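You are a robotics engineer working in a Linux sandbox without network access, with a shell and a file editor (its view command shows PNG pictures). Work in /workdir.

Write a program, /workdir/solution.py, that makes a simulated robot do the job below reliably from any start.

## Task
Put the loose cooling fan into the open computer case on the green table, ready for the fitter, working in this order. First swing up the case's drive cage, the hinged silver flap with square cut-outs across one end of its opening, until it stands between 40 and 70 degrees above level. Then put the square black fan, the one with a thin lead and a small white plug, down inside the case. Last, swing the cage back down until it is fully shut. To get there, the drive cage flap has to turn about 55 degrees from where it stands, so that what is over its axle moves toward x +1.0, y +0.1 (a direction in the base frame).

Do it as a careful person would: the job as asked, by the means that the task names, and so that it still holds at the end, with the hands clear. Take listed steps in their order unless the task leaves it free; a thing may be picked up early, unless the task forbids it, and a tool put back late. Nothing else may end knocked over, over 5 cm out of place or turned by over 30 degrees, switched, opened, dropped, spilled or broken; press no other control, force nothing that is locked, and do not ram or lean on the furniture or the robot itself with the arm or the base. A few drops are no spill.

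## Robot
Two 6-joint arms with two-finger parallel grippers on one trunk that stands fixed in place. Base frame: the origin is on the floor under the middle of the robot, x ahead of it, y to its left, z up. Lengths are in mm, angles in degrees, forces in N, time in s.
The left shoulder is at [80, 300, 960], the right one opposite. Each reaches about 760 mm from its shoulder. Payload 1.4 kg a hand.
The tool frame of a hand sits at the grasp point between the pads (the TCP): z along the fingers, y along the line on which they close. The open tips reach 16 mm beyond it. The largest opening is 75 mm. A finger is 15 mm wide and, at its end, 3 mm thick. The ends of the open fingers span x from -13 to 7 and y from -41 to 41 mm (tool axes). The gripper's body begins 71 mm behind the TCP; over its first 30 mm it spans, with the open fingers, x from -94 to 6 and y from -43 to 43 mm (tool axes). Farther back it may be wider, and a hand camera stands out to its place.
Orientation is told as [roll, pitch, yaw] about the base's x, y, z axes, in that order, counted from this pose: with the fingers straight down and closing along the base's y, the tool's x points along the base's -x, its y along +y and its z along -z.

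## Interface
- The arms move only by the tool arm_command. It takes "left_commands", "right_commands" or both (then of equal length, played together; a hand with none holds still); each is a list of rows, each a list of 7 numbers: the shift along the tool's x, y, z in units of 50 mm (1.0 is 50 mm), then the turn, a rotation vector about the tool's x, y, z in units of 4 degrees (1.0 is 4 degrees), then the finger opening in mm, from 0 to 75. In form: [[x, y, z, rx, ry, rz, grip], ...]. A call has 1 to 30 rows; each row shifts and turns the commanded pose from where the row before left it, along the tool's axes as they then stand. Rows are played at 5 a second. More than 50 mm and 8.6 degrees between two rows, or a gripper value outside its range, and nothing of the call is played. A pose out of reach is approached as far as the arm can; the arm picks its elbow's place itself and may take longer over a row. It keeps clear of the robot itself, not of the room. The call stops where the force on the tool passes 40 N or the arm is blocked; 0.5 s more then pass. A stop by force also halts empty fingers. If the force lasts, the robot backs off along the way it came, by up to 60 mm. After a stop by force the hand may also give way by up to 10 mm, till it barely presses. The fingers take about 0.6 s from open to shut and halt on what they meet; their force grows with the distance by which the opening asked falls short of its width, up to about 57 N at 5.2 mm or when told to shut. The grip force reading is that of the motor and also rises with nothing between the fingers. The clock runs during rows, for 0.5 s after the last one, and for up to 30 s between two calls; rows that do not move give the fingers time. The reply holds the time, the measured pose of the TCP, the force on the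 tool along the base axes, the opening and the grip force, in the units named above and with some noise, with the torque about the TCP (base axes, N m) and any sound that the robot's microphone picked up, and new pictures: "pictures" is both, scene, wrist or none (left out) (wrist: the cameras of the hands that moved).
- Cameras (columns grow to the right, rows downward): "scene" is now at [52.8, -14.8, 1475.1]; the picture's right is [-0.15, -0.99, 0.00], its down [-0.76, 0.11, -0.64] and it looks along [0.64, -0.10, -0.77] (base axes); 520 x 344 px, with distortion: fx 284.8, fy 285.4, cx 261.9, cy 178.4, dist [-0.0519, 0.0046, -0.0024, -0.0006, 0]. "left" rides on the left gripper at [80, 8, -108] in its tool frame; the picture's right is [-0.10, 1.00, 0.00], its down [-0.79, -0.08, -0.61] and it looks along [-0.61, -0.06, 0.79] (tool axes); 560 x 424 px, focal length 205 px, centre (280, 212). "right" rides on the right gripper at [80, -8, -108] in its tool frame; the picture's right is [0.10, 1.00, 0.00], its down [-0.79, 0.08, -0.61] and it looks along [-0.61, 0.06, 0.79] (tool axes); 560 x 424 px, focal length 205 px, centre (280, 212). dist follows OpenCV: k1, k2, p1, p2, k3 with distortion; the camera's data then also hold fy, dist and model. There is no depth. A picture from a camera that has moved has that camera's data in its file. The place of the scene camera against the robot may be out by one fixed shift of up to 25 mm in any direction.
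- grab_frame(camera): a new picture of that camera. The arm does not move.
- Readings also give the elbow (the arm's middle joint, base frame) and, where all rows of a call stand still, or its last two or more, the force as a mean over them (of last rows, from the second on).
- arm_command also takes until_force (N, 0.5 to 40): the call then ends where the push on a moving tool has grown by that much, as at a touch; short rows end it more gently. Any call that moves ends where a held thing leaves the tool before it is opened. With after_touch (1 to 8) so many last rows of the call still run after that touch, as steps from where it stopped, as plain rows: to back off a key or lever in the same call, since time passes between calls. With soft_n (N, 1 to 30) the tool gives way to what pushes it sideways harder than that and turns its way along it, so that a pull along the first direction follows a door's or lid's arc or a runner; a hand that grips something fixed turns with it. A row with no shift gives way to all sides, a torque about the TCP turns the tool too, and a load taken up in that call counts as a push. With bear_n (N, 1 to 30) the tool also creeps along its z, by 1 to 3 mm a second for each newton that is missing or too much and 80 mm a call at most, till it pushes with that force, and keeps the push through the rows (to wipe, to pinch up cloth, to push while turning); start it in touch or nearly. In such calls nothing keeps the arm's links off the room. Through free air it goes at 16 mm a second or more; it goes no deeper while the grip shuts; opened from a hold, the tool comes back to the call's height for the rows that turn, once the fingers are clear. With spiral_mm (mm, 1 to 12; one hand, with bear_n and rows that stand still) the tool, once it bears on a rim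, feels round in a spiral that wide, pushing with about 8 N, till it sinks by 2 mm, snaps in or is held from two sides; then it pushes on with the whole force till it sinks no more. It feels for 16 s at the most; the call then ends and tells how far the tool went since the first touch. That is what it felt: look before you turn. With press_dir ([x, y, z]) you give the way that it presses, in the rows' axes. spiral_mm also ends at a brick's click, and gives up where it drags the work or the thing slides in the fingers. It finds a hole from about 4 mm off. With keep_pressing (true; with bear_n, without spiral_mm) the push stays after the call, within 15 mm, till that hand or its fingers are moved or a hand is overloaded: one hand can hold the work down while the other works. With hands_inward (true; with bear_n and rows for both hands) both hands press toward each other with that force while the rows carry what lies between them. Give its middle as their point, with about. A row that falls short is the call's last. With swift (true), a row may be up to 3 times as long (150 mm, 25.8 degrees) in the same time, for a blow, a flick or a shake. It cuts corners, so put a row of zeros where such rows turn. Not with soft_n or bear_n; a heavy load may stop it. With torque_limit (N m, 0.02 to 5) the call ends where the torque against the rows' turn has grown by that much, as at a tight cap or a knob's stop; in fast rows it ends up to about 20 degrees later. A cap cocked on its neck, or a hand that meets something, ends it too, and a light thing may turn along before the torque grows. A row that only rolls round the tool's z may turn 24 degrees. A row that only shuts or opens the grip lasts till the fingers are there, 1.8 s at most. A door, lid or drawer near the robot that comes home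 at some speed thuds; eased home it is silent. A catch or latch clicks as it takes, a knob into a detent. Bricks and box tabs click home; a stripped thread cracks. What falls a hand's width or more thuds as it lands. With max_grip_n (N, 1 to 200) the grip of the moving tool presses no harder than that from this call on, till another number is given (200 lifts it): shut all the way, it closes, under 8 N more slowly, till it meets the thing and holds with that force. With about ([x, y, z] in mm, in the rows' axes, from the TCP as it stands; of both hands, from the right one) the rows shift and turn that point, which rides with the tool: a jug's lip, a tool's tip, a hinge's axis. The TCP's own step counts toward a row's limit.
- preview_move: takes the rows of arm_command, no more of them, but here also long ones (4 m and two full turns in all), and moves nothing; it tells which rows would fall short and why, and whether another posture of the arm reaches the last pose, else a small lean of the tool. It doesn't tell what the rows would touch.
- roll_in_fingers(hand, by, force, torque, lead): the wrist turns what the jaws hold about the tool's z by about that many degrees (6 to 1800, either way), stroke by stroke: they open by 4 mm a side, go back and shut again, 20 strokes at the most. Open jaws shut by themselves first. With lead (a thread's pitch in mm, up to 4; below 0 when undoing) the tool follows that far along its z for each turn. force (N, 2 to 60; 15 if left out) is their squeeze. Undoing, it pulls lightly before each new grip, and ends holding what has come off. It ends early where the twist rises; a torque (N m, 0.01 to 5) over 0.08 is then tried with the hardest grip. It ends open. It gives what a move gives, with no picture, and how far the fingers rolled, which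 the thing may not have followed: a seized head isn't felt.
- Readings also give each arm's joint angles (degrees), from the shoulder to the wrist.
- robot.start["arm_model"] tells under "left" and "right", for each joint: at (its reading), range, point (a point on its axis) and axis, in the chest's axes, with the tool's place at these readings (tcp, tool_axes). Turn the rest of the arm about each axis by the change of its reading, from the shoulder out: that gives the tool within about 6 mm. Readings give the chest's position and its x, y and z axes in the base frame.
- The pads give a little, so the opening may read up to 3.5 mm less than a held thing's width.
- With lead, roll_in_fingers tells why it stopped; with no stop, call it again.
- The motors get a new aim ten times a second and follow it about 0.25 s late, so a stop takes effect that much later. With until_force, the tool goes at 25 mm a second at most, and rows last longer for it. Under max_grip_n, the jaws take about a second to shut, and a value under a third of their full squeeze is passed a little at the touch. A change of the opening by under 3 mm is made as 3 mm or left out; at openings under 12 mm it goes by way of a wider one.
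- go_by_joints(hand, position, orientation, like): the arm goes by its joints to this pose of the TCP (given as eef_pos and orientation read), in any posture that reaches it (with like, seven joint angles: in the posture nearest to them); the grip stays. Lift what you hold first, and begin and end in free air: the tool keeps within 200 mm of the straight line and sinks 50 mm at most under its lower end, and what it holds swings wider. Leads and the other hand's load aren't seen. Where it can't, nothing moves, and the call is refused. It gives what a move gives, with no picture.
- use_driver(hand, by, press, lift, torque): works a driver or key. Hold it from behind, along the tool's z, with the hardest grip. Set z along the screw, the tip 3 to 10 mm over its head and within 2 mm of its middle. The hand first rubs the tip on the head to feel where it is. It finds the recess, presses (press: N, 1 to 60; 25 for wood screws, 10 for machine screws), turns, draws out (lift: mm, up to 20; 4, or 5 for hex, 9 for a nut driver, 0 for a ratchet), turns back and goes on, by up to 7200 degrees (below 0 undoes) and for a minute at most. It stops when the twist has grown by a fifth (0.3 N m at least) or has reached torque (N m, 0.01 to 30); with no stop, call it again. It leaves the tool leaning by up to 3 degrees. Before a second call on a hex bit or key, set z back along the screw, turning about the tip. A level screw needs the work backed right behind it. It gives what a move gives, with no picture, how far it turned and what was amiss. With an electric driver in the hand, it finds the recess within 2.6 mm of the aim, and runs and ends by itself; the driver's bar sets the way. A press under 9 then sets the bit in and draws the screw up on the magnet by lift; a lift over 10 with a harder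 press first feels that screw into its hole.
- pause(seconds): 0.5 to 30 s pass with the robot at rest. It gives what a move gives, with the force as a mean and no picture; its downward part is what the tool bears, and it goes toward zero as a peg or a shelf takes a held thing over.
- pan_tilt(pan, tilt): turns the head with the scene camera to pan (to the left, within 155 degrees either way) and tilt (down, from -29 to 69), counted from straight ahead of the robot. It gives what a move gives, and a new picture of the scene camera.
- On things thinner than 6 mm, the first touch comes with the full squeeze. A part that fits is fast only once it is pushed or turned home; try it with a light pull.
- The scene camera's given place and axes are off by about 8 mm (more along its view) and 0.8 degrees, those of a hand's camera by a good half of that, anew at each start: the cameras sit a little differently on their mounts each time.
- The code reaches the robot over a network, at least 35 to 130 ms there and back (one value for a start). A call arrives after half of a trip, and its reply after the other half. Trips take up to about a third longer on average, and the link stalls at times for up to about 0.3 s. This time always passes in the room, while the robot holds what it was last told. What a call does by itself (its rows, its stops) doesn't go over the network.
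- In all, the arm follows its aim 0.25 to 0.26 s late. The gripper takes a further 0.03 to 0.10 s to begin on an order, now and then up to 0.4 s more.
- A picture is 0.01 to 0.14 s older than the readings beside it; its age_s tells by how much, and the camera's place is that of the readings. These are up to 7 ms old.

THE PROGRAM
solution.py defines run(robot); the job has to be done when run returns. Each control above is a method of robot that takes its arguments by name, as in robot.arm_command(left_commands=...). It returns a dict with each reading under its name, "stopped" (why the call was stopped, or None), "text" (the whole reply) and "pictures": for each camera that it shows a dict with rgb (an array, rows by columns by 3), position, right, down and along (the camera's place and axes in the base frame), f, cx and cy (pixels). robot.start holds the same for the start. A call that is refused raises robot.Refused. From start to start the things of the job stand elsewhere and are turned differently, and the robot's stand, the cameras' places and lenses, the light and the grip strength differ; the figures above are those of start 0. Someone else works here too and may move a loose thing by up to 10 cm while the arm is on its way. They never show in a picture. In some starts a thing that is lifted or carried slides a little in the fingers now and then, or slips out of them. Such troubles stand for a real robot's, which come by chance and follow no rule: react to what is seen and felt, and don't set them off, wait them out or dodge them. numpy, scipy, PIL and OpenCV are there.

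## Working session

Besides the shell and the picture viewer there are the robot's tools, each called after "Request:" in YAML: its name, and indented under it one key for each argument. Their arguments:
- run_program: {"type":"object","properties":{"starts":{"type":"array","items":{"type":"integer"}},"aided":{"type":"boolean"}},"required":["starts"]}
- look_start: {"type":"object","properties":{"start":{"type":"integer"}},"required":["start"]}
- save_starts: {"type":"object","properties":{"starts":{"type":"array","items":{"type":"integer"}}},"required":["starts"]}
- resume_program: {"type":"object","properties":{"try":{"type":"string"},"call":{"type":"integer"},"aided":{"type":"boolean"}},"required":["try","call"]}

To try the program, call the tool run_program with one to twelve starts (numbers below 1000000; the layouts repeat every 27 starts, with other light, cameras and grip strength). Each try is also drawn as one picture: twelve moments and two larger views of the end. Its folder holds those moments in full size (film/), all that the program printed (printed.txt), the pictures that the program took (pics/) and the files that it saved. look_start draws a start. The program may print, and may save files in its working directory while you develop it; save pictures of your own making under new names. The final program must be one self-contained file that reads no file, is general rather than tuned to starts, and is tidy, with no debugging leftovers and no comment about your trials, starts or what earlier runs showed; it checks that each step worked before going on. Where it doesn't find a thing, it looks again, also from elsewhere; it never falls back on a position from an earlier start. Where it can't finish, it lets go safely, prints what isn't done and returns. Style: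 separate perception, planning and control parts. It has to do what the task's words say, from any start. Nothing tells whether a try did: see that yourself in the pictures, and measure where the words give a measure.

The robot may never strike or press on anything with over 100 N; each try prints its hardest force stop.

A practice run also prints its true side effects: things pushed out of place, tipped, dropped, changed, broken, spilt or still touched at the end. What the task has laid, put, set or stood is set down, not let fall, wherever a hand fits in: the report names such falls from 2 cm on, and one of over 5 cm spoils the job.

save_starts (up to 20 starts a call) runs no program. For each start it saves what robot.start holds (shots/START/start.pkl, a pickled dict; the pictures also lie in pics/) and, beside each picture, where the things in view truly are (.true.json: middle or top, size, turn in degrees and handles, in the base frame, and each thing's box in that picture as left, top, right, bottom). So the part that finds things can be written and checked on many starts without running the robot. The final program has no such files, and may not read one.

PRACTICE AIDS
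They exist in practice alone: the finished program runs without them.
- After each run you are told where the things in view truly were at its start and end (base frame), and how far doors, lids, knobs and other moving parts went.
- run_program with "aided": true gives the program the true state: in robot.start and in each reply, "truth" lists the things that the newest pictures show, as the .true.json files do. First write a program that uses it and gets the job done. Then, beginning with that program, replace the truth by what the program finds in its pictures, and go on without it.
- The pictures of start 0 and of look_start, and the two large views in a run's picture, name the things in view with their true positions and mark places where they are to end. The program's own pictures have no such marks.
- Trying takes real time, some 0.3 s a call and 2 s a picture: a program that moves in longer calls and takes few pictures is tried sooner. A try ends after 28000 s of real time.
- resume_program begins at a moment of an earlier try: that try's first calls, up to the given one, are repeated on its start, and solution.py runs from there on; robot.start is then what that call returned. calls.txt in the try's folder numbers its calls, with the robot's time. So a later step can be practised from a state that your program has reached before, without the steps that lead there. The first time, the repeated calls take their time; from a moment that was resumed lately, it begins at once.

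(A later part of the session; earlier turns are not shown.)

```bash
cd /workdir; sed -n 520,1050p solution.py
```

```text
    def dark_spots(self, centre, reach):
        """Places within reach of the centre where something dark of the fan's size lies, the likeliest first."""
        radius = self.CELL * np.hypot(*np.mgrid[-20:21, -20:21])
        disc, ring = radius < 38, (radius > 62) & (radius < 80)

        def share(mask, area):
            return cv2.filter2D(mask.astype(np.float32), -1, (area / area.sum()).astype(np.float32))

        scores = share(self.dark, disc) / np.maximum(share(self.shown, disc), 0.75)
        scores *= share(self.table, ring) / np.maximum(share(self.shown, ring), 0.5)
        scores *= np.linalg.norm(self.grid - centre[:2], axis=-1) < reach
        spots = []
        while len(spots) < 3 and scores.max() > 0.35:
            best = self.grid[np.unravel_index(scores.argmax(), scores.shape)]
            spots.append(on_table(best))
            scores[np.linalg.norm(self.grid - best, axis=-1) < 70] = 0
        return spots

    def room_around(self, fan):
        """A function that tells for places (x, y) how far the table is bare around them.

        The fan and its lead don't count, and its white plug needs less room than other things.
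        """
        bare = self.table | (np.linalg.norm(self.grid - fan[:2, 3], axis=-1) < 70)
        room = self.CELL * ndimage.distance_transform_edt(ndimage.binary_closing(bare, iterations=3))
        room = np.minimum(room, self.CELL * ndimage.distance_transform_edt(~self.white) + 25)
        return lambda places: ndimage.map_coordinates(room, (places - self.grid[0, 0]).T / self.CELL, order=1)


def fit_fan(view, near, shift, turn):
    """Fits the fan's edges near a pose, which may be off by about this shift and these turns."""
    wire = Wire.from_lines(fan_lines(carry(inverse(near), view.pose[:3, 3])), 3)
    return search(view, wire, Prior(near, near, shift, turn))


def confirm_fan(view, spot):
    """The fan's pose, lying or standing, if the view shows it close by, at the spot or elsewhere; else None."""
    postures = [(np.eye(4), (-30, 0, 30), (2.5, 2.5, 15)), (STANDING, (-60, -35, 0, 35, 60), (4, 15, 3))]
    eye = view.pose[:3, 3]
    reach = min(280, 1.5 * (eye[2] - TABLE_HEIGHT))
    for posture, yaws, turn in postures:
        table = TableMap(view, TABLE_HEIGHT + carry(posture, FAN_MIDDLE)[2])
        for near in table.dark_spots(eye, reach) + [spot]:
            x, y, _ = eye - near[:3, 3]
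            guesses = [near @ turn_z(np.degrees(np.arctan2(-x, y)) + yaw) @ posture for yaw in yaws]
            fit = max((fit_fan(view, guess, 12, turn) for guess in guesses), key=lambda fit: fit.merit)
            close = np.linalg.norm((eye - fit.pose[:3, 3])[:2]) < reach
            if close and fit.share > 0.58 and fit.shown > 100 and table.is_black(fit.pose):
                return fit.pose
    return None


def shows_label(view, fan):
    """Whether the lying fan has its white label up."""
    hub, corners = (view.sample(view.tone, view.project(carry(fan, lattice((-r, r), (-r, r), [25])))) for r in (7, 30))
    return np.median(hub) - np.median(corners) > 0.5


def lead_chances(view, fan, label_up):
    """For each wall of the lying fan, told by the turn that brings it to -y, how likely the lead leaves it."""
    x, _, z = carry(TURNED_OVER if label_up else np.eye(4), LEAD_ROOT)
    strip = lattice(x + np.arange(-9, 9.1, 1), np.arange(-43, -52, -1), [z]).reshape(19, 9, 3)
    view.cover(carry(fan, box_corners(FAN_BOX)), 1)
    chances = {}
    for wall in range(0, 360, 90):
        pixels = view.project(carry(fan @ turn_z(wall), strip))
        tone = view.sample(view.tone, pixels)[:, view.shows(pixels).all(axis=0)][:, :2]
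        dips = (np.minimum(tone[:-8], tone[8:]) - tone[4:-4]).max(axis=0)
        chances[wall] = float(dips.mean() > 0.15) if len(dips) else None
    hidden = 0.1 if 1 in chances.values() else 0.5
    return {wall: hidden if chance is None else chance for wall, chance in chances.items()}


def floor_picture(view, case):
    """The log colours of the case's floor, 2 mm to a cell as if seen from above; NaN where it doesn't show."""
    points = lattice(range(-160, 140, 2), range(-170, 70, 2), [35]).reshape(150, 120, 3)
    pixels = view.project(carry(case, points))
    colours = cv2.GaussianBlur(view.sample(view.rgb.astype(np.float32), pixels), (0, 0), 1.2)
    return np.where(view.shows(pixels)[..., None], np.log(colours + 0.25 * colours.mean()), np.nan)


def fan_has_come(before, after):
    """Whether a solid patch of nearly the fan's size differs between two pictures of the case's floor."""
    change = after - before
    changed = np.linalg.norm(change - np.nanmedian(change, axis=(0, 1)), axis=2) > 0.3
    return ndimage.uniform_filter(changed.astype(float), 30, mode="constant").max() > 0.6


def fit_fingers(view, opening):
    """Fits the fingers' outline in a view whose pose is given in the tool frame."""
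    wire = Wire.from_lines(finger_lines(opening), 2)
    return search(view, wire, Prior(np.eye(4), view.pose, (4, 4, 6), 0.4), blurs=(4, 2.5, 1.5), kept=8)


# ----------------------------------------------------------------------------------------------
# Planning
# ----------------------------------------------------------------------------------------------

def tool_poses(positions, headings, tilts, roll):
    """Tool poses whose fingers lean from straight down by the tilt toward the heading."""
    leaning = frames((0, 0, 0), np.outer(tilts, (0, -1, 0))) @ FINGERS_DOWN @ turn_z(roll)
    return frames(positions, np.outer(headings, (0, 0, 1))) @ leaning


def tool_pose(position, heading, tilt, roll):
    return tool_poses(position, [heading], [tilt], roll)[0]


class Kinematics:
    """An arm as heading, three link pitches in its plane, and the tool's side lean and roll.

    The trim is the turn from the tool's pose by the joints' readings to its pose as found by sight.
    """

    def __init__(self, start, side):
        model = start["arm_model"][side]
        chest = frame(start["chest position"])
        chest[:3, :3] = np.array(start["chest axes"]).T
        points, axes = carry(chest, model["point"]), np.array(model["axis"]) @ chest[:3, :3].T
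        tool = chest @ frame(model["tcp"])
        tool[:3, :3] = chest[:3, :3] @ np.array(model["tool_axes"]).T
        wrist = points[5] + axes[5] * ((points[6] - points[5]) @ axes[5])
        self.trim = np.eye(4)
        self.wrist_in_tool = carry(inverse(tool), wrist)
        self.root = np.array([*points[0][:2], points[1][2]])
        self.lengths = np.linalg.norm(np.diff([self.root, *points[[1, 3, 4]], wrist], axis=0), axis=1)
        used = [0, 1, 3, 4, 5, 6]
        limits = np.array(model["range"])[used] - np.array(model["at"])[used, None]
        limits[0] = np.sort(limits[0] * np.sign(axes[0][2]))
        self.limits = limits + self.joints(tool[None])[0][:, None]
        self.limits[2, 0], self.limits[4] = 15, (-82, 82)

    def joints(self, poses):
        """Joint angles for tool poses; a pose beyond the stretched arm gives an elbow angle below zero."""
        poses = poses @ inverse(self.trim)
        wrist = poses[:, :3, :3] @ self.wrist_in_tool + poses[:, :3, 3] - self.root
        heading = np.arctan2(wrist[:, 1], wrist[:, 0])
        ahead = np.stack([np.cos(heading), np.sin(heading), 0 * heading], axis=1)
        left = np.cross((0, 0, 1), ahead)
        fingers = poses[:, :3, 2]
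        pitch = np.pi - np.arctan2((fingers * ahead).sum(axis=1), -fingers[:, 2])
        lean = np.arcsin(np.clip((fingers * left).sum(axis=1), -1, 1))
        below = ahead * np.cos(pitch)[:, None] - np.outer(np.sin(pitch), (0, 0, 1))
        roll = np.arctan2(-(below * poses[:, :3, 1]).sum(axis=1), (below * poses[:, :3, 0]).sum(axis=1))
        offset, upper, fore, hand = self.lengths
        out = np.hypot(wrist[:, 0], wrist[:, 1]) - offset - hand * np.sin(pitch)
        up = wrist[:, 2] - hand * np.cos(pitch)
        cosine = (out ** 2 + up ** 2 - upper ** 2 - fore ** 2) / (2 * upper * fore)
        bend = np.arccos(np.clip(cosine, -1, 1))
        shoulder = np.arctan2(out, up) - np.arctan2(fore * np.sin(bend), upper + fore * np.cos(bend))
        elbow = bend - np.sqrt(2 * np.maximum(cosine - 1, 0))
        return np.degrees(np.stack([heading, shoulder, elbow, pitch - shoulder - bend, lean, roll], axis=1))

    def links(self, joints):
        """Elbow, end of the forearm and wrist for rows of joint angles."""
        angles = np.radians(joints)
        pitches = np.hstack([np.full((len(joints), 1), np.pi / 2), np.cumsum(angles[:, 1:4], axis=1)])
        out = np.cumsum(self.lengths * np.sin(pitches), axis=1)
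        up = np.cumsum(self.lengths * np.cos(pitches), axis=1)
        points = np.stack([out * np.cos(angles[:, :1]), out * np.sin(angles[:, :1]), up], axis=-1)
        return self.root + points[:, 1:]

    def pose(self, joints):
        wrist = self.links(joints[None])[0, -1]
        turned = turn_z(joints[0]) @ turn_y(joints[1:4].sum()) @ turn_x(-joints[4]) @ turn_z(joints[5])
        return frame(wrist) @ turned @ frame(-self.wrist_in_tool) @ self.trim

    def slacks(self, poses):
        """For each tool pose, the degrees that each joint has left to its nearer limit."""
        joints = self.joints(poses)
        return np.minimum(joints - self.limits[:, 0], self.limits[:, 1] - joints)

    def sweep(self, start, goal, arch=0):
        """Tool poses from one pose to another with the joints moving evenly and the shoulder arching up."""
        first, last = self.joints(np.array([start, goal]))
        shares = np.linspace(0, 1, int((np.abs(last - first).max() + 2 * arch) / 6) + 2)[1:-1]
        lift = np.array([0, arch, 0, 0, 0, 0])
        return [self.pose(first + (last - first) * s - lift * np.sin(np.pi * s)) for s in shares] + [goal]

    def balls(self, poses, held):
        """Balls that fill forearm and wrist, and those given in the tool frame, at each tool pose."""
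        elbow, bend, wrist = np.moveaxis(self.links(self.joints(poses)), 1, 0)
        left = unit(np.cross((0, 0, 1), wrist - self.root))
        ahead = np.cross(unit(wrist - bend), left)
        arm = [elbow + share * (bend - elbow) for share in (0.4, 0.6, 0.8, 1)] + [wrist + 70 * ahead]
        hand = held[:, :3] @ np.swapaxes(poses[:, :3, :3], 1, 2) + poses[:, None, :3, 3]
        return np.concatenate([hand, np.stack(arm, axis=1)], axis=1), np.append(held[:, 3], [42] * len(arm))


def clearances(balls, solids):
    """For each solid, a pose and a box, and each set of balls, the least distance between them."""
    centres, radii = balls
    points = centres.reshape(-1, 3).T.astype(np.float32)
    least = []
    for pose, box in solids:
        low, high = np.array(box[0::2]), np.array(box[1::2])
        back = inverse(pose @ frame((low + high) / 2)).astype(np.float32)
        beyond = np.abs(back[:3, :3] @ points + back[:3, 3:]) - np.float32((high - low) / 2)[:, None]
        distance = np.sqrt((np.maximum(beyond, 0) ** 2).sum(axis=0)) + np.minimum(beyond.max(axis=0), 0)
        least.append((distance.reshape(centres.shape[:2]) - radii).min(axis=1))
    return np.array(least)


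UNFIT = 1000
OPEN_ANGLE = 55
CARRY_HEIGHT = RIM_HEIGHT + LEAD_HANG


def case_solids(case, angle=None):
    """The case with its parts and, if an angle is given, its flap lifted by that much."""
    flap = [] if angle is None else [(case @ flap_pose(angle), box) for box in FLAP_BOXES]
    return [(case, box) for box in CASE_WALLS + CASE_PARTS] + flap


def table_solid(pose):
    """The table under a thing that stands on it."""
    return upright(pose), (-900, 900, -900, 900, -60, 0)


def strain(arm, poses, held, solids, room=25, ease=10):
    """A cost for poses with less room to a solid or less ease at a joint limit; UNFIT or more where they can't be."""
    slacks = arm.slacks(poses)
    costs = np.maximum(ease - slacks, 0).max(axis=1) ** 2 / 10 + np.where(slacks.min(axis=1) < 1, 3 * UNFIT, 0)
    free = slacks.min(axis=1) > -10
    distances = clearances(arm.balls(poses[free], held), solids)
    costs[free] += (20 * np.maximum(1 - distances / room, 0) ** 2).sum(axis=0) + UNFIT * (distances.min(axis=0) < 4)
    return costs


def optimise(cost_of, low, high, count=6000):
    """The values within the bounds that cost least, and their cost; cost_of takes rows of values."""
    chance = np.random.default_rng(0)
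    low, high = np.array(low, float), np.array(high, float)
    values = chance.uniform(low, high, (count, len(low)))
    for spread in (0.1, 0.06, 0.03, 0.015):
        best = values[np.argsort(cost_of(values))[:20]]
        varied = chance.normal(np.repeat(best, count // 80, axis=0), spread * (high - low))
        values = np.vstack([best, np.clip(varied, low, high)])
    costs = cost_of(values)
    return values[costs.argmin()], costs.min()


def way_across(arm, start, goal, held, solids):
    """A way through free air, arched as much as the solids call for."""
    ways = {arch: arm.sweep(start, goal, arch) for arch in (0, 6, 12, 20, 30)}
    return ways[min(ways, key=lambda arch: strain(arm, np.array(ways[arch]), held, solids, 50).mean() + arch / 10)]


def plan_peek(arm, spot, solids):
    """A tool pose from which the hand's camera sees a spot on the table well, and its cost."""
    bearing = np.degrees(np.arctan2(*(spot[:3, 3] - arm.root)[1::-1]))
    liked, leeway = np.array([30, 0, 120, 0, 15]), np.array([15, 25, 25, 15, 20])

    def poses_at(values):
        turned = tool_poses(spot[:3, 3], bearing + values[:, 3], values[:, 4], 0)
        return turned @ frames(-values[:, :3], (0, 0, 0))

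    def cost_of(values):
        habit = (((values - liked) / leeway) ** 2).sum(axis=1)
        return habit + strain(arm, poses_at(values), hand_balls(75), solids, room=60)

    values, cost = optimise(cost_of, (0, -60, 100, -40, 0), (70, 60, 220, 40, 70), count=2000)
    return poses_at(values[None])[0], cost


@dataclass
class Stroke:
    """A way to work the flap: the tool's touch point stays at a contact point (x, z) of the flap's section.

    Its style is the place along the edge, within span, the tool's heading, and its tilt when shut and when open.
    """
    opening: float
    touch: tuple
    contact: tuple
    span: tuple

    def poses(self, case, styles, angle):
        along, heading, low, high = np.atleast_2d(styles).T
        points = np.column_stack(np.broadcast_arrays(self.contact[0], along, self.contact[1]))
        tilt = low + (high - low) * np.clip(angle / OPEN_ANGLE, 0, 1)
        return case @ tool_poses(carry(flap_pose(angle), points), heading, tilt, 90) @ frame(-np.array(self.touch))

    def angle_at(self, case, tool):
        """The flap's angle at which its contact point would lie by the tool's touch point."""
        x, _, z = carry(inverse(case @ HINGE) @ tool, self.touch)
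        return np.degrees(np.arctan2(z, -x) - np.arctan2(self.contact[1] - HINGE[2, 3], HINGE[0, 3] - self.contact[0]))

    def plan(self, arm, case, angles):
        """The style that suits the arm best at these angles."""
        balls, solids = hand_balls(self.opening), case_solids(case)

        def cost_of(styles):
            habit = (((styles - (np.mean(self.span), 0, 60, 68)) / (np.ptp(self.span) / 2, 10, 6, 8)) ** 2).sum(axis=1)
            return habit + sum(strain(arm, self.poses(case, styles, angle), balls, solids) for angle in angles)

        return optimise(cost_of, (self.span[0], -30, 48, 50), (self.span[1], 30, 72, 90), count=2000)[0]


# The lower of the open fingers goes in between the tray's walls; shut fingers lie over the edge.
LIFTING = Stroke(opening=64, touch=(0, -32, 16), contact=(42, 153), span=(24, 38))
LOWERING = Stroke(opening=0, touch=(0, -7, -9), contact=(22, 158), span=(-90, 55))


# The fan is wider than the hand opens. A shallow pinch on its wall stands it on edge; then its faces can be clasped.
# The clasp is light, since a hard one can wedge a fingertip between the fan's struts.
PINCH_FORCE, CLASP_FORCE = 200, 20
CLASP_OPENING, RELEASE_OPENING = 45, 62
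HOVER = 20


@dataclass
class Pinch:
    """A pinch on the top of the lying fan's wall at -y.

    The open fingers come down around the y of middle till their tips are at the height, and are told to go on by press.
    """
    opening: float
    middle: float
    height: float
    press: float

    def pose(self, flip, lean):
        """The tool's pose in the fan's frame, leaning along the wall."""
        pose = FINGERS_DOWN @ turn_z(flip) @ turn_y(-lean)
        tips = carry(pose, FINGERTIP)
        lowest = tips[tips[:, 2].argmin()]
        touch = tips.mean(axis=0) + min(1, lean / 20) * (lowest - tips.mean(axis=0))
        return shifted(pose, (-touch[0], self.middle, self.height - lowest[2]))


# The inner finger bears on the rotor. On the label's side it has only a narrow gap, and would jam in it if pressed.
ROTOR_PINCH = Pinch(opening=20, middle=-39, height=23, press=6)
LABEL_PINCH = Pinch(opening=12, middle=-40.5, height=19.5, press=-1)


def clasp(along, lean):
    """The tool's pose in the standing fan's frame for holding it by its faces at a place along its upper edge."""
    return inverse(STANDING) @ tool_pose((along, 0, 71), 0, lean, 0)


def way_to_clasp(goal):
    """The tool's poses from well over a standing fan down to the clasp."""
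    return [shifted(goal @ frame((0, 0, -back)), (0, 0, up)) for back, up in ((45, 30), (45, 10), (22, 0), (0, 0))]


def loaded_balls(grasp):
    """The balls of the hand and of the fan that it holds."""
    fan = np.column_stack([carry(inverse(grasp), FAN_BALLS[:, :3]), FAN_BALLS[:, 3]])
    return np.vstack([hand_balls(CLASP_OPENING), fan])


def plan_placement(arm, case, angle, grasp, yaw, count=12000):
    """The tool's pose that stands the fan beside the cooler at about this yaw, upright and low, and its cost."""
    held, solids = loaded_balls(grasp), case_solids(case, angle)

    def fans_at(values):
        places, turns = values[:, :3] + (0, 0, BOARD_HEIGHT), values[:, 3:]
        fans = frames((0, 0, 0), turns * (0, 0, 1)) @ frames((0, 0, 0), turns * (1, 1, 0)) @ STANDING
        places[:, 2] -= ((box_corners(FAN_BOX) - FAN_MIDDLE) @ fans[:, 2, :3].T).min(axis=0)
        fans[:, :3, 3] = places - fans[:, :3, :3] @ FAN_MIDDLE
        return case @ fans

    def cost_of(values):
        amiss = 2.5 * values[:, 2] + ((values[:, 3:5] / (1.5, 4)) ** 2).sum(axis=1)
        return strain(arm, fans_at(values) @ grasp, held, solids) + amiss

    values, cost = optimise(cost_of, (-130, -130, 0, -8, -25, yaw - 25), (-55, -95, 18, 8, 25, yaw + 25), count)
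    return fans_at(values[None])[0] @ grasp, cost


@dataclass
class Hold:
    """A clasp with which the fan can be stood into the case, the fan's yaw in there, and the cost."""
    grasp: np.ndarray
    yaw: float
    cost: float


def plan_holds(arm, case, angle):
    """All holds that will do, the best first."""
    holds = []
    for along, lean, yaw in itertools.product((-25, 0, 25), range(20, 57, 6), (0, 90)):
        _, cost = plan_placement(arm, case, angle, clasp(along, lean), yaw, 4000)
        if cost < UNFIT:
            holds.append(Hold(clasp(along, lean), yaw, cost + abs(along) / 3 + yaw / 20))
    return sorted(holds, key=lambda hold: hold.cost)


def choose_hold(arm, fan, holds, solids):
    """Of the holds, the one that suits the standing fan best; None if none will do."""
    ways = [np.array(way_to_clasp(fan @ hold.grasp)) for hold in holds]
    costs = [hold.cost + strain(arm, way, hand_balls(75), solids).max() for way, hold in zip(ways, holds)]
    return holds[np.argmin(costs)] if min(costs) < UNFIT else None


def rolling(fan, goals, roll):
    """Step by step, the lying fan's poses as it hovers to each goal (x, y, yaw) and rolls up by the angle."""
    start = np.array([*fan[:2, 3], yaw_of(fan)])
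    moves = goals - start
    moves[:, 2] = (moves[:, 2] + 180) % 360 - 180
    steps = [(start + moves * (s * (2 - s), s * (2 - s), s), on_edge(s * roll)) for s in np.linspace(0, 1, 6)]
    return np.array([table_poses(places, fan[2, 3] + HOVER) @ rolled for places, rolled in steps])


def table_poses(places, height):
    """Level poses at this height for rows of x, y and yaw."""
    return frames(places * (1, 1, 0) + (0, 0, height), places * (0, 0, 1))


def way_off_pinch(fans):
    """For the pinched fan's poses, the shifts that take the fingers out of its face and up."""
    faces = np.reshape(fans, (-1, 4, 4))[:, :3, 2] * (1, 1, 0)
    return np.array([frames(out * faces + (0, 0, up), (0, 0, 0)) for out, up in ((12, 3), (28, 8), (35, 40))])


def plan_standing(arm, fan, pinch, leads, grasp, solids, room, tries):
    """The wall to pinch, the tool's pose for it, and the fan's poses as it is stood up; None if there is no way.

    On the wall that its lead leaves the fan won't stand. Where it lies too badly, the plan only moves and turns it so
    that it can be stood up next time. The more tries came before, the more readily another plan is chosen.
    """
    def cost_at(poses):
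        return strain(arm, poses, hand_balls(CLASP_OPENING), solids, room=35, ease=np.array([10, 10, 30, 24, 18, 10]))

    bearing = np.degrees(np.arctan2(*(fan[:3, 3] - arm.root)[1::-1]))
    offsets = lattice(range(-140, 101, 20), range(-100, 41, 20), range(-36, 37, 12))
    goals = offsets + (*fan[:2, 3], bearing)
    afterward = way_to_clasp(shifted(STANDING @ grasp, (15, 0, 5)))[::3] + [turn_z(180) @ pinch.pose(180, 35)]
    habit = ((offsets / (50, 50, 15)) ** 2).sum(axis=1) + np.maximum(80 - room(goals[:, :2]), 0) ** 2 / 10
    habit += sum(strain(arm, table_poses(goals, fan[2, 3]) @ pose, hand_balls(75), solids) for pose in afterward)
    least, plan, chance = UNFIT, None, np.random.default_rng(tries)
    for wall, flip, lean in itertools.product(range(0, 360, 90), (0, 180), range(5, 56, 10)):
        turned, tool = fan @ turn_z(wall), pinch.pose(flip, lean)
        taking = cost_at(frames([(0, 0, 0), (0, 0, 50), (12, 0, 30)], (0, 0, 0)) @ turned @ tool).max()
        for roll, spin in ((90, 0), (0, 0), (0, 90), (0, -90)):
            foot = (wall + 180 if roll else wall - flip - spin) % 360
            costs = habit + taking + (lean / 10) ** 2 + (60 + 20 * tries) * (roll == 0) + chance.uniform(0, 10 * tries)
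            costs += 400 * leads[foot] ** 2 / (1 + tries / 4)
            good = costs < least
            if good.any():
                steps = rolling(turned, goals[good] + (0, 0, flip + spin), roll)
                last = steps[-1] @ tool
                poses = [*steps[1:] @ tool, shifted(last, (0, 0, -HOVER)), way_off_pinch(steps[-1])[-1] @ last]
                costs = costs[good] + np.max([cost_at(pose) for pose in poses], axis=0)
                if costs.min() < least:
                    least, plan = costs.min(), (wall, tool, steps[:, costs.argmin()])
    return plan


def plan_side_look(arm, fan, grasp, solids):
    """The tool's pose beside the grasp from which the camera sees a face of the standing fan.

    Also gives the fan's pose with that face as its top, and its pose with x pointing away from the arm.
    """
    faces = np.array([fan, fan @ TURNED_OVER])
    fan = faces[np.argmax(faces[:, :2, 0] @ (fan[:3, 3] - arm.root)[:2])]
    poses = np.array([shifted(fan @ grasp @ frame((0, 0, -45)), 85 * face[:3, 2]) for face in faces])
    best = np.argmin(strain(arm, poses, hand_balls(75), solids) + (0, 200))
    return poses[best], faces[best], fan


def way_up(arm, start, grasp, solids, rise, wish):
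    """A clear way on which the fan rises from the tool's start pose, and its cost.

    On each level the fan may step aside and the hand may tip outward; wish gives a cost for the fan's places.
    """
    steps, tips = np.arange(-90, 91, 15), np.arange(0, 76, 5)
    shape = len(steps), len(steps), len(tips)
    grid = lattice(steps, steps, tips)
    middle = carry(start @ inverse(grasp), FAN_MIDDLE)
    outward = unit(np.cross(middle - arm.root, (0, 0, 1)))
    level_poses = frames(middle + grid * (1, 1, 0), np.outer(grid[:, 2], outward)) @ shifted(start, -middle)
    levels = np.linspace(0, rise, round(rise / 20) + 1)
    totals = [np.where(grid.any(axis=1), np.inf, 0).reshape(shape)]
    sidestep = -0.3 * np.abs(np.mgrid[-1:2, -1:2, -1:2]).sum(axis=0)
    for level in levels[1:]:
        total = ndimage.grey_erosion(totals[-1], structure=sidestep, mode="constant", cval=np.inf).ravel()
        open_cells = total < total.min() + UNFIT
        poses = frame((0, 0, level)) @ level_poses[open_cells]
        total[open_cells] += strain(arm, poses, loaded_balls(grasp), solids, room=30)
        total[~open_cells] = np.inf
        total += wish(middle + grid * (1, 1, 0) + (0, 0, level))
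        totals.append(total.reshape(shape))
    cells = [np.array(np.unravel_index(totals[-1].argmin(), shape))]
    for total in totals[-2::-1]:
        near = np.clip(cells[-1] + lattice(*[(0, -1, 1)] * 3).astype(int), 0, np.array(shape) - 1)
        cells.append(near[np.argmin(total[tuple(near.T)] + 0.3 * np.abs(near - cells[-1]).sum(axis=1))])
    poses = level_poses[np.ravel_multi_index(np.transpose(cells[::-1]), shape)]
    return [shifted(pose, (0, 0, level)) for pose, level in zip(poses, levels)], totals[-1].min()


def fan_middle(case, tool, grasp):
    """The middle of the held fan in the case's frame."""
    return carry(inverse(case) @ tool @ inverse(grasp), FAN_MIDDLE)


def in_case(case, tool, margin=30):
    """Whether the tool is within the case or close to it."""
    place = carry(inverse(case), tool[:3, 3])
    return np.all(place + margin > CASE_BOX[0::2]) and np.all(place - margin < CASE_BOX[1::2])


def way_off_table(arm, case, angle, tool, grasp):
    """The tool's way up beside the case, away from the table's edge and from the flap, and its cost."""

    def wish(places):
        x, _, z = carry(inverse(case), places).T
        return (z > 100) * (x + 70) ** 2 / 800

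    solids = case_solids(case, angle) + [table_solid(tool @ inverse(grasp))]
    return way_up(arm, tool, grasp, solids, CARRY_HEIGHT - fan_middle(case, tool, grasp)[2], wish)


def way_in(arm, case, angle, hold, height):
    """The tool's way from where the fan is at this height over the table down to the board, and its cost.

    The fan keeps well within the rim till the plug has sunk below it, then moves beside the cooler.
    """
    placement, _ = plan_placement(arm, case, angle, hold.grasp, hold.yaw)

    def wish(places):
        x, y, z = carry(inverse(case), places).T
        lane = np.interp(z, (RIM_HEIGHT + 100, RIM_HEIGHT + 160), (-95, -65))
        return (z > RIM_HEIGHT + 50) * (np.maximum(np.abs(x + 55) - 20, 0) ** 2 + (y - lane) ** 2) / 200

    rise = height - fan_middle(case, placement, hold.grasp)[2]
    way, cost = way_up(arm, placement, hold.grasp, case_solids(case, angle), rise, wish)
    return way[::-1], cost


def halved(way):
```

```bash
cd /workdir; sed -n 1050,1545p solution.py
```

```text
def halved(way):
    """The way with a pose added halfway between any two."""
    return [blend(first, second, share) for first, second in zip(way, way[1:]) for share in (0.5, 1)]


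# ----------------------------------------------------------------------------------------------
# Control
# ----------------------------------------------------------------------------------------------

class Hand:
    """Moves one hand by absolute poses and keeps its latest readings.

    pose is where the tool is, aim where it is told to be, and grasp its pose in the frame of a fan that it holds.
    """

    def __init__(self, robot, side):
        self.robot, self.side = robot, side
        self.arm = Kinematics(robot.start, side)
        self.read(robot.start)
        self.aim, self.grip, self.grasp = self.pose, 75.0, None
        self.stated_mount = inverse(self.pose) @ View.stated_pose(robot.start["pictures"][side])
        self.mount, self.mount_share = self.stated_mount, 0.55

    def read(self, reply):
        self.reply = reply
        roll, pitch, yaw = reply[self.side + "_orientation"]
        turned = turn_z(yaw) @ turn_y(pitch) @ turn_x(roll) @ FINGERS_DOWN
        self.pose = frame(reply[self.side + "_eef_pos"]) @ turned @ self.arm.trim
        self.opening = reply[self.side + "_gripper_width"]

    def set_trim(self, trim):
        change = inverse(self.arm.trim) @ trim
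        self.arm.trim, self.pose, self.aim = trim, self.pose @ change, self.aim @ change

    def align(self, seen, known):
        """Trims the readings so that a thing seen is turned as it is known to be; gives its pose then."""
        thing = inverse(self.pose) @ seen
        self.set_trim(self.arm.trim @ frame(turn=rotation_vector(inverse(self.pose) @ known @ inverse(thing))))
        return self.pose @ thing

    def play(self, rows, **options):
        """Plays rows in as many calls as needed; false if the robot stopped them or fell short."""
        for first in range(0, len(rows), 30):
            commands = {self.side + "_commands": [[float(x) for x in row] for row in rows[first:first + 30]]}
            self.read(self.robot.arm_command(**commands, **options))
            if self.reply["stopped"] or "out of reach" in self.reply["text"]:
                self.aim = self.pose
                if not self.reply["stopped"]:
                    self.anchor()
                return False
        return True

    def anchor(self):
        """Makes the measured pose the commanded one, which isn't known after a row that fell short."""
        names = "eef_pos", "orientation", "joint angles"
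        position, orientation, joints = (list(self.reply[f"{self.side}_{name}"]) for name in names)
        with contextlib.suppress(self.robot.Refused):
            self.read(self.robot.go_by_joints(hand=self.side, position=position, orientation=orientation, like=joints))

    def move(self, way, stride=35, grip=None, **options):
        """Leads the commanded pose through the poses of the way, stride mm a row at the most."""
        self.grip = self.grip if grip is None else grip
        rows = []
        for goal in way:
            start = self.aim
            distance, angle = gap(start, goal)
            count = int(max(distance / stride, angle / min(8, 0.4 * stride))) + 1
            for i in range(count):
                pose = blend(start, goal, (i + 1) / count)
                step = self.arm.trim @ inverse(self.aim) @ pose @ inverse(self.arm.trim)
                rows.append([*step[:3, 3] / 50, *rotation_vector(step) / 4, self.grip])
                self.aim = pose
        return self.play(rows, **options)

    def wait(self, rows=1, grip=None, **options):
        self.grip = self.grip if grip is None else grip
        return self.play([[0] * 6 + [self.grip]] * rows, **options)

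    def follow(self, way, stride, leash=45, gains=(1, 1, 1, 1, 1, 1)):
        """Goes from pose to pose, making up for the tool's trailing; false if something holds it back.

        The gains tell how much of the trailing is made up for, along and about the tool's axes.
        """
        for goal in way:
            lag = inverse(self.pose) @ self.aim
            lead = frame(lag[:3, 3] * gains[:3], rotation_vector(lag) * gains[3:])
            if not self.move([goal @ lead], stride) or gap(self.pose, self.aim)[0] > leash:
                return False
        return True

    def settle(self, goal, within=1.5, stride=15):
        """Corrects the command until the readings are at the goal; false if something holds it back."""
        for _ in range(4):
            if max(gap(self.pose, goal)) > within and not self.follow([goal], stride):
                return False
        return True

    def travel(self, goal, solids, grip=None):
        """Takes the empty hand through free air to the goal; false if it was stopped."""
        return self.move(way_across(self.arm, self.aim, goal, hand_balls(75), solids), grip=grip)

    def relax(self):
        """Stops pressing."""
        self.move([self.pose], 15)

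    def shut(self, force):
        self.wait(7, grip=0, max_grip_n=force)

    def release(self, opening):
        self.relax()
        self.wait(5, grip=opening)

    def draw_back(self, back, up):
        """Stops pressing, then goes back along the fingers and upward."""
        self.move([self.pose, shifted(self.pose @ frame((0, 0, -back)), (0, 0, up))], 15)

    def look(self):
        """A view from the hand's camera with the hand and a held fan masked."""
        self.wait(pictures="wrist")
        view = View(self.reply["pictures"][self.side], self.pose @ self.mount)
        for hull in hand_hulls(self.opening):
            view.cover(carry(self.pose, hull))
        if self.grasp is not None:
            view.cover(carry(self.pose @ inverse(self.grasp), box_corners(FAN_BOX)), 8)
        return view

    def calibrate(self):
        """Finds how the camera sits on the hand from the fingers' outline, unless that is known well."""
        if self.mount_share < 0.85:
            self.wait(pictures="wrist")
            fit = fit_fingers(View(self.reply["pictures"][self.side], self.stated_mount), self.opening)
            if fit.share > self.mount_share:
                self.mount, self.mount_share = inverse(fit.pose) @ self.stated_mount, fit.share


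class Unfinished(Exception):
    """A step of the job can't be done."""


PARKED = {"left": tool_pose((280, 470, 1050), 30, 20, 0), "right": tool_pose((350, -450, 1000), -25, 10, 0)}
SURVEY_POSES = [tool_pose((-110, -10, 270), -10, 45, 90), tool_pose((-120, 10, 300), -15, 50, 90)]
HEAD_POSES = [(0, 50), (-20, 47), (20, 47)]
ACROSS_EDGE = (0, 1, 1, 1, 0, 0)


class Job:
    """The steps of the job: the left hand works the flap, the right one moves the fan."""

    def __init__(self, robot):
        self.robot = robot
        self.left, self.right = Hand(robot, "left"), Hand(robot, "right")
        self.case, self.angle, self.floor, self.table = None, 0, None, None
        self.hold, self.trail, self.last_spots, self.tries = None, [], [], 0

    @property
    def solids(self):
        case = [] if self.case is None else case_solids(self.case, self.angle)
        return case + [table_solid(on_table((0, 0)))]

    def park(self, hand):
        hand.set_trim(np.eye(4))
        hand.travel(PARKED[hand.side], self.solids, grip=75)

    def clear_view(self):
        """Raises both hands straight up, out of whatever they are in, and takes them aside."""
        for hand in (self.left, self.right):
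            hand.move([shifted(hand.pose, (0, 0, 115))], 20)
            hand.calibrate()
            self.park(hand)
            hand.calibrate()

    # Finding things

    def overviews(self):
        """Views of the scene camera that show the case, with its pose in them, from one head pose after another."""
        for pan, tilt in HEAD_POSES:
            reply = self.robot.pan_tilt(pan=pan, tilt=tilt)
            view = View(reply["pictures"]["scene"])
            fit = spot_case(view, self.angle)
            if fit.share > GOOD_FIT:
                yield view, upright(fit.pose)

    def find_case(self):
        for _, self.case in self.overviews():
            return
        raise Unfinished("the computer case is not to be seen")

    def sight_case(self, hand, angle, shift):
        """Corrects the case's place and the hand's trim by a look; gives the view, or None if it tells nothing."""
        view = hand.look()
        fit = fit_case(view, self.case, angle, shift)
        if fit.share < GOOD_FIT or fit.shown < 70:
            return None
        self.case = hand.align(fit.pose, self.case)
        view.pose = hand.pose @ hand.mount
        return view

    def survey(self):
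        """Takes the case's place, the flap's angle and a picture of the case's floor with the left hand's camera."""
        for pose in SURVEY_POSES * 2:
            self.left.set_trim(np.eye(4))
            self.left.travel(self.case @ pose, self.solids, grip=0)
            view = self.sight_case(self.left, None, 18)
            if view:
                angle, share = measure_flap(view, self.case)
                if share > 0.55:
                    self.angle, self.floor = angle, floor_picture(view, self.case)
                    return
            self.park(self.left)
            self.find_case()
        raise Unfinished("the drive cage can't be made out")

    def find_fan(self):
        """The fan's pose on the table, spotted from above, and a close view of it; None twice if it isn't there."""
        hand = self.right
        for overview, case in self.overviews():
            overview.pose = self.case @ inverse(case) @ overview.pose
            overview.cover(carry(self.case, box_corners(CASE_BOX)), 1)
            self.table = TableMap(overview, self.case[2, 3] + FAN_MIDDLE[2])
            spots = self.last_spots + self.table.dark_spots(hand.arm.root, 720)
            for spot, aside in itertools.product(spots, (0, -90)):
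                pose, cost = plan_peek(hand.arm, shifted(spot, (0, aside, 0)), self.solids)
                if cost < UNFIT and hand.travel(pose, self.solids):
                    view = hand.look()
                    view.cover(carry(self.case, box_corners(CASE_BOX)), 1)
                    fan = confirm_fan(view, spot)
                    if fan is not None:
                        return fan, view
            self.park(hand)
        return None, None

    # Working the flap

    def drive(self, stroke, style, goal, leash, stride):
        """Leads the left hand along the flap's arc, a few degrees at a time, to the goal or till it is held."""
        hand, holds = self.left, 0
        sense = np.sign(goal - stroke.angle_at(self.case, hand.pose))
        for _ in range(45):
            angle = stroke.angle_at(self.case, hand.pose)
            if sense * (goal - angle) < 2 or holds > 2:
                return
            ahead = stroke.poses(self.case, style, angle + np.clip(goal - angle, -5, 5))
            if not hand.follow(ahead, stride, leash, ACROSS_EDGE):
                holds += 1 if hand.reply["stopped"] else 3

    def lift_flap(self):
        """Slips a finger under the flap's edge and swings it up."""
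        hand, entry = self.left, self.angle - 17
        style = LIFTING.plan(hand.arm, self.case, (entry, self.angle, 30, OPEN_ANGLE + 5))

        def before_edge(distance):
            return LIFTING.poses(self.case, style, entry)[0] @ frame((0, 0, -distance))

        hand.travel(before_edge(60), self.solids, grip=LIFTING.opening)
        if not self.sight_case(hand, self.angle, 6):
            return
        if hand.follow([before_edge(d) for d in (45, 45, 32, 22, 12, 0)], 8, 35, ACROSS_EDGE):
            self.drive(LIFTING, style, OPEN_ANGLE, leash=75, stride=6)
            self.angle = max(self.angle, LIFTING.angle_at(self.case, hand.pose))
        hand.draw_back(60, 0)

    def lower_flap(self, goal):
        """Draws the flap down to about the goal; to shut it, it is eased home and pressed."""
        hand = self.left
        style = LOWERING.plan(hand.arm, self.case, np.linspace(goal, self.angle + 8, 4))
        over = shifted(LOWERING.poses(self.case, style, self.angle)[0], (0, 0, 30))
        hand.travel(over @ frame((0, 0, -65)), self.solids, grip=LOWERING.opening)
        if hand.follow([over @ frame((0, 0, -d)) for d in (55, 25, 0)], 12, 45, ACROSS_EDGE):
            if self.angle > 15:
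                self.drive(LOWERING, style, max(goal + 6, 15), leash=75, stride=6)
            if goal == 0:
                self.drive(LOWERING, style, -20, leash=32, stride=0.5)
        hand.draw_back(25, 40)

    def set_flap(self, goal, tolerance):
        """Turns the flap until it is seen to stand at the goal."""
        self.survey()
        for _ in range(5):
            if abs(self.angle - goal) > tolerance:
                if self.angle < goal:
                    self.lift_flap()
                else:
                    self.lower_flap(goal)
                self.survey()
        self.park(self.left)
        if abs(self.angle - goal) > tolerance:
            raise Unfinished(f"the drive cage stands at {self.angle:.0f} degrees instead of {goal}")

    # Moving the fan

    def sight_fan(self, fan, shift, turn):
        """The fan's pose by a look near where it is expected; None if it isn't there."""
        fit = fit_fan(self.right.look(), fan, shift, turn)
        return fit.pose if fit.share > 0.5 and fit.shown > 60 else None

    def pinch_fan(self, fan, tool, pinch):
        """Closes in on the lying fan by sight and pinches its wall; false if it has gone or isn't held."""
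        hand = self.right
        hand.travel(shifted(fan @ tool, (0, 0, 50)), self.solids, grip=40)
        for height, shift in ((40, 8), (20, 4)):
            hand.settle(shifted(fan @ tool, (0, 0, height)))
            fan = self.sight_fan(fan, shift, 2.5)
            if fan is None:
                return False
        hand.wait(3, grip=pinch.opening)
        hand.follow([shifted(fan @ tool, (0, 0, height)) for height in (15, 11, 8, 5)], 10)
        hand.follow([shifted(fan @ tool, (0, 0, -pinch.press))] * 2, 3)
        hand.shut(PINCH_FORCE)
        return hand.opening > 0.5

    def stand_fan_up(self, fan, view, grasp):
        """Rolls the lying fan up on edge just over the table and lets it go; its pose if it stands, else None."""
        hand, label_up = self.right, shows_label(view, fan)
        pinch, leads = LABEL_PINCH if label_up else ROTOR_PINCH, lead_chances(view, fan, label_up)
        room = self.table.room_around(fan)
        plan = plan_standing(hand.arm, upright(fan), pinch, leads, grasp, self.solids, room, self.tries)
        if plan is None:
            raise Unfinished("the fan lies where the hand can't take it")
        wall, tool, steps = plan
        rolled = False
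        if self.pinch_fan(fan @ turn_z(wall), tool, pinch):
            tool = inverse(upright(fan) @ turn_z(wall)) @ hand.pose
            rolled = hand.move([shifted(step @ tool, (0, 0, 5)) for step in steps], 14) and hand.opening > 0.5
            self.sink_fan(steps[-1] @ tool if rolled else hand.pose)
        self.tries += 1
        hand.release(pinch.opening if hand.opening > 0.5 else 0)
        fan = hand.pose @ inverse(tool)
        hand.follow(way_off_pinch(fan)[:, 0] @ hand.pose, 12)
        return fan if rolled and is_standing(fan) else None

    def sink_fan(self, hover):
        """Lowers the pinched fan from the tool's hovering pose till it touches the table."""
        hand = self.right
        for depth in range(8, HOVER + 17, 5):
            goal = shifted(hover, (0, 0, -depth))
            if hand.opening < 0.5 or not hand.follow([goal], 6) or hand.pose[2, 3] - goal[2, 3] > 3.5:
                return

    def holds_fan(self):
        return self.right.grasp is not None and self.right.opening > 15

    def take_fan(self, fan, holds):
        """Looks at the standing fan from the side and clasps it; false if it has gone or isn't held."""
        hand = self.right
        pose, face, fan = plan_side_look(hand.arm, fan, holds[0].grasp, self.solids)
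        hand.travel(pose, self.solids + [(fan, FAN_BOX)], grip=75)
        seen = self.sight_fan(face, 12, 5)
        if seen is None:
            return False
        fan = seen @ inverse(face) @ fan
        self.hold = choose_hold(hand.arm, fan, holds, self.solids)
        if self.hold is None:
            raise Unfinished("the fan stands where the hand can't take it")
        grasp = self.hold.grasp
        hand.move([shifted(hand.aim, (0, 0, 30))], 15)
        if hand.follow(way_to_clasp(fan @ grasp), 15) and hand.settle(fan @ grasp, within=3):
            hand.wait(3, grip=CLASP_OPENING)
            hand.shut(CLASP_FORCE)
            hand.grasp, self.trail = grasp, [hand.pose]
        return self.holds_fan()

    def carry_fan(self, way, stride, leash=45):
        """Follows the way as long as the fan is held and nothing holds the hand back."""
        for pose in way:
            free = self.right.follow([pose], stride, leash)
            if not (free and self.holds_fan()):
                return False
            self.trail.append(pose)
        return True

    def bring_fan(self):
        """Lifts the fan till its lead hangs clear of the rim and takes it over the case; false if it fails."""
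        hand = self.right
        up, cost = way_off_table(hand.arm, self.case, self.angle, hand.pose, hand.grasp)
        if cost >= 3 * UNFIT:
            return False
        if not self.carry_fan(up[1:-1:2] + up[-1:], 10):
            return False
        down, cost = way_in(hand.arm, self.case, self.angle, self.hold, CARRY_HEIGHT)
        across = way_across(hand.arm, hand.pose, down[0], loaded_balls(hand.grasp), self.solids)
        return cost < 3 * UNFIT and self.carry_fan(across[2:-1:3] + across[-1:], 12) and hand.wait(10)

    def lower_fan(self):
        """Lowers the fan, by sight while it is over the rim, till it touches down; false if it doesn't get there."""
        hand, sighted, way = self.right, False, []
        for height in range(CARRY_HEIGHT, RIM_HEIGHT + 60, -60):
            if not self.carry_fan(way[1:4], 8):
                return False
            sighted = bool(self.sight_case(hand, self.angle, 12)) or sighted
            way, cost = way_in(hand.arm, self.case, self.angle, self.hold, height)
            if cost >= 3 * UNFIT:
                return False
        return sighted and self.touch_down(way)

    def touch_down(self, way):
        """Takes the fan down the way and on till it stands; if held up, tries again a little farther out or in."""
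        hand = self.right
        planned = way[-1][2, 3]
        way, outward = way + [shifted(way[-1], (0, 0, -25))], unit(way[-1][:3, 2] * (1, 1, 0))
        for aside, first in ((0, 0), (10, -5), (-10, -5), (0, -5)):
            steps = [shifted(pose, aside * outward) for pose in way[first:]]
            self.carry_fan(steps[:1] + halved(steps), 5, leash=35)
            short = hand.pose[2, 3] - planned
            if short < 12 or not self.holds_fan():
                break
            hand.relax()
        return short < 30

    def leave_fan(self):
        """Opens the hand and lifts it off the fan; a fan that is then still felt in it is stripped off by pressing."""
        hand, held = self.right, self.holds_fan()
        hand.release(RELEASE_OPENING)
        down = [shifted(hand.pose, (0, 0, up)) for up in (38, 22, 6, 0)]
        for press in (20, 25, 30, 35):
            hand.follow(down[1::-1], 8)
            if held:
                hand.settle(down[0], within=5)
                hand.shut(CLASP_FORCE)
            if not (held and self.holds_fan()):
                break
            hand.follow(down[1:], 8)
            hand.wait(5, grip=RELEASE_OPENING)
            hand.move([shifted(hand.aim, (0, 0, -press))], 5)
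            hand.relax()
        hand.grasp = None
        hand.wait(3, grip=CLASP_OPENING)

    def let_go(self, arrived):
        """Sets a held fan down, back on the table unless it has arrived, and takes the hand away."""
        hand = self.right
        while self.trail and self.holds_fan() and not arrived:
            hand.follow([self.trail.pop()], 10)
        self.leave_fan()
        self.last_spots = [] if self.case is None or in_case(self.case, hand.pose, 0) else [on_table(hand.pose[:3, 3])]
        while self.trail and in_case(self.case, hand.pose):
            if self.trail[-1][2, 3] > hand.pose[2, 3]:
                hand.follow(self.trail[-1:], 10)
            self.trail.pop()
        self.trail = []
        hand.draw_back(40, 30)
        self.park(hand)

    # The steps

    def open_cage(self):
        self.clear_view()
        self.find_case()
        self.set_flap(OPEN_ANGLE, tolerance=10)

    def put_fan_in(self):
        """Fetches the fan, again if it is lost, until it is seen in the case."""
        empty, holds = self.floor, plan_holds(self.right.arm, self.case, self.angle)
        if not holds:
            raise Unfinished("the hand can't reach into the case")
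        for _ in range(12):
            fan, view = self.find_fan()
            if view:
                if not is_standing(fan):
                    fan = self.stand_fan_up(fan, view, holds[0].grasp)
                taken = fan is not None and self.take_fan(fan, holds)
                self.let_go(arrived=taken and self.bring_fan() and self.lower_fan())
                if not taken:
                    continue
            self.set_flap(OPEN_ANGLE, tolerance=12)
            if fan_has_come(empty, self.floor):
                return
            if not view:
                raise Unfinished("the fan is to be seen neither on the table nor in the case")
        raise Unfinished("the fan did not get into the case")

    def shut_cage(self):
        self.set_flap(0, tolerance=1)

    def give_up(self):
        """Sets down what is held and takes both hands out of the way."""
        self.left.aim, self.right.aim = self.left.pose, self.right.pose
        self.let_go(arrived=False)
        self.left.draw_back(40, 30)
        self.park(self.left)


def run(robot):
    job = Job(robot)
    steps = [("swing the drive cage up", job.open_cage),
             ("put the fan into the case", job.put_fan_in),
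             ("shut the drive cage", job.shut_cage)]
    for number, (_, step) in enumerate(steps):
        try:
            step()
        except (Unfinished, robot.Refused) as problem:
            print(f"Not done: {'; '.join(name for name, _ in steps[number:])}. Reason: {problem}.")
            job.give_up()
            return
```

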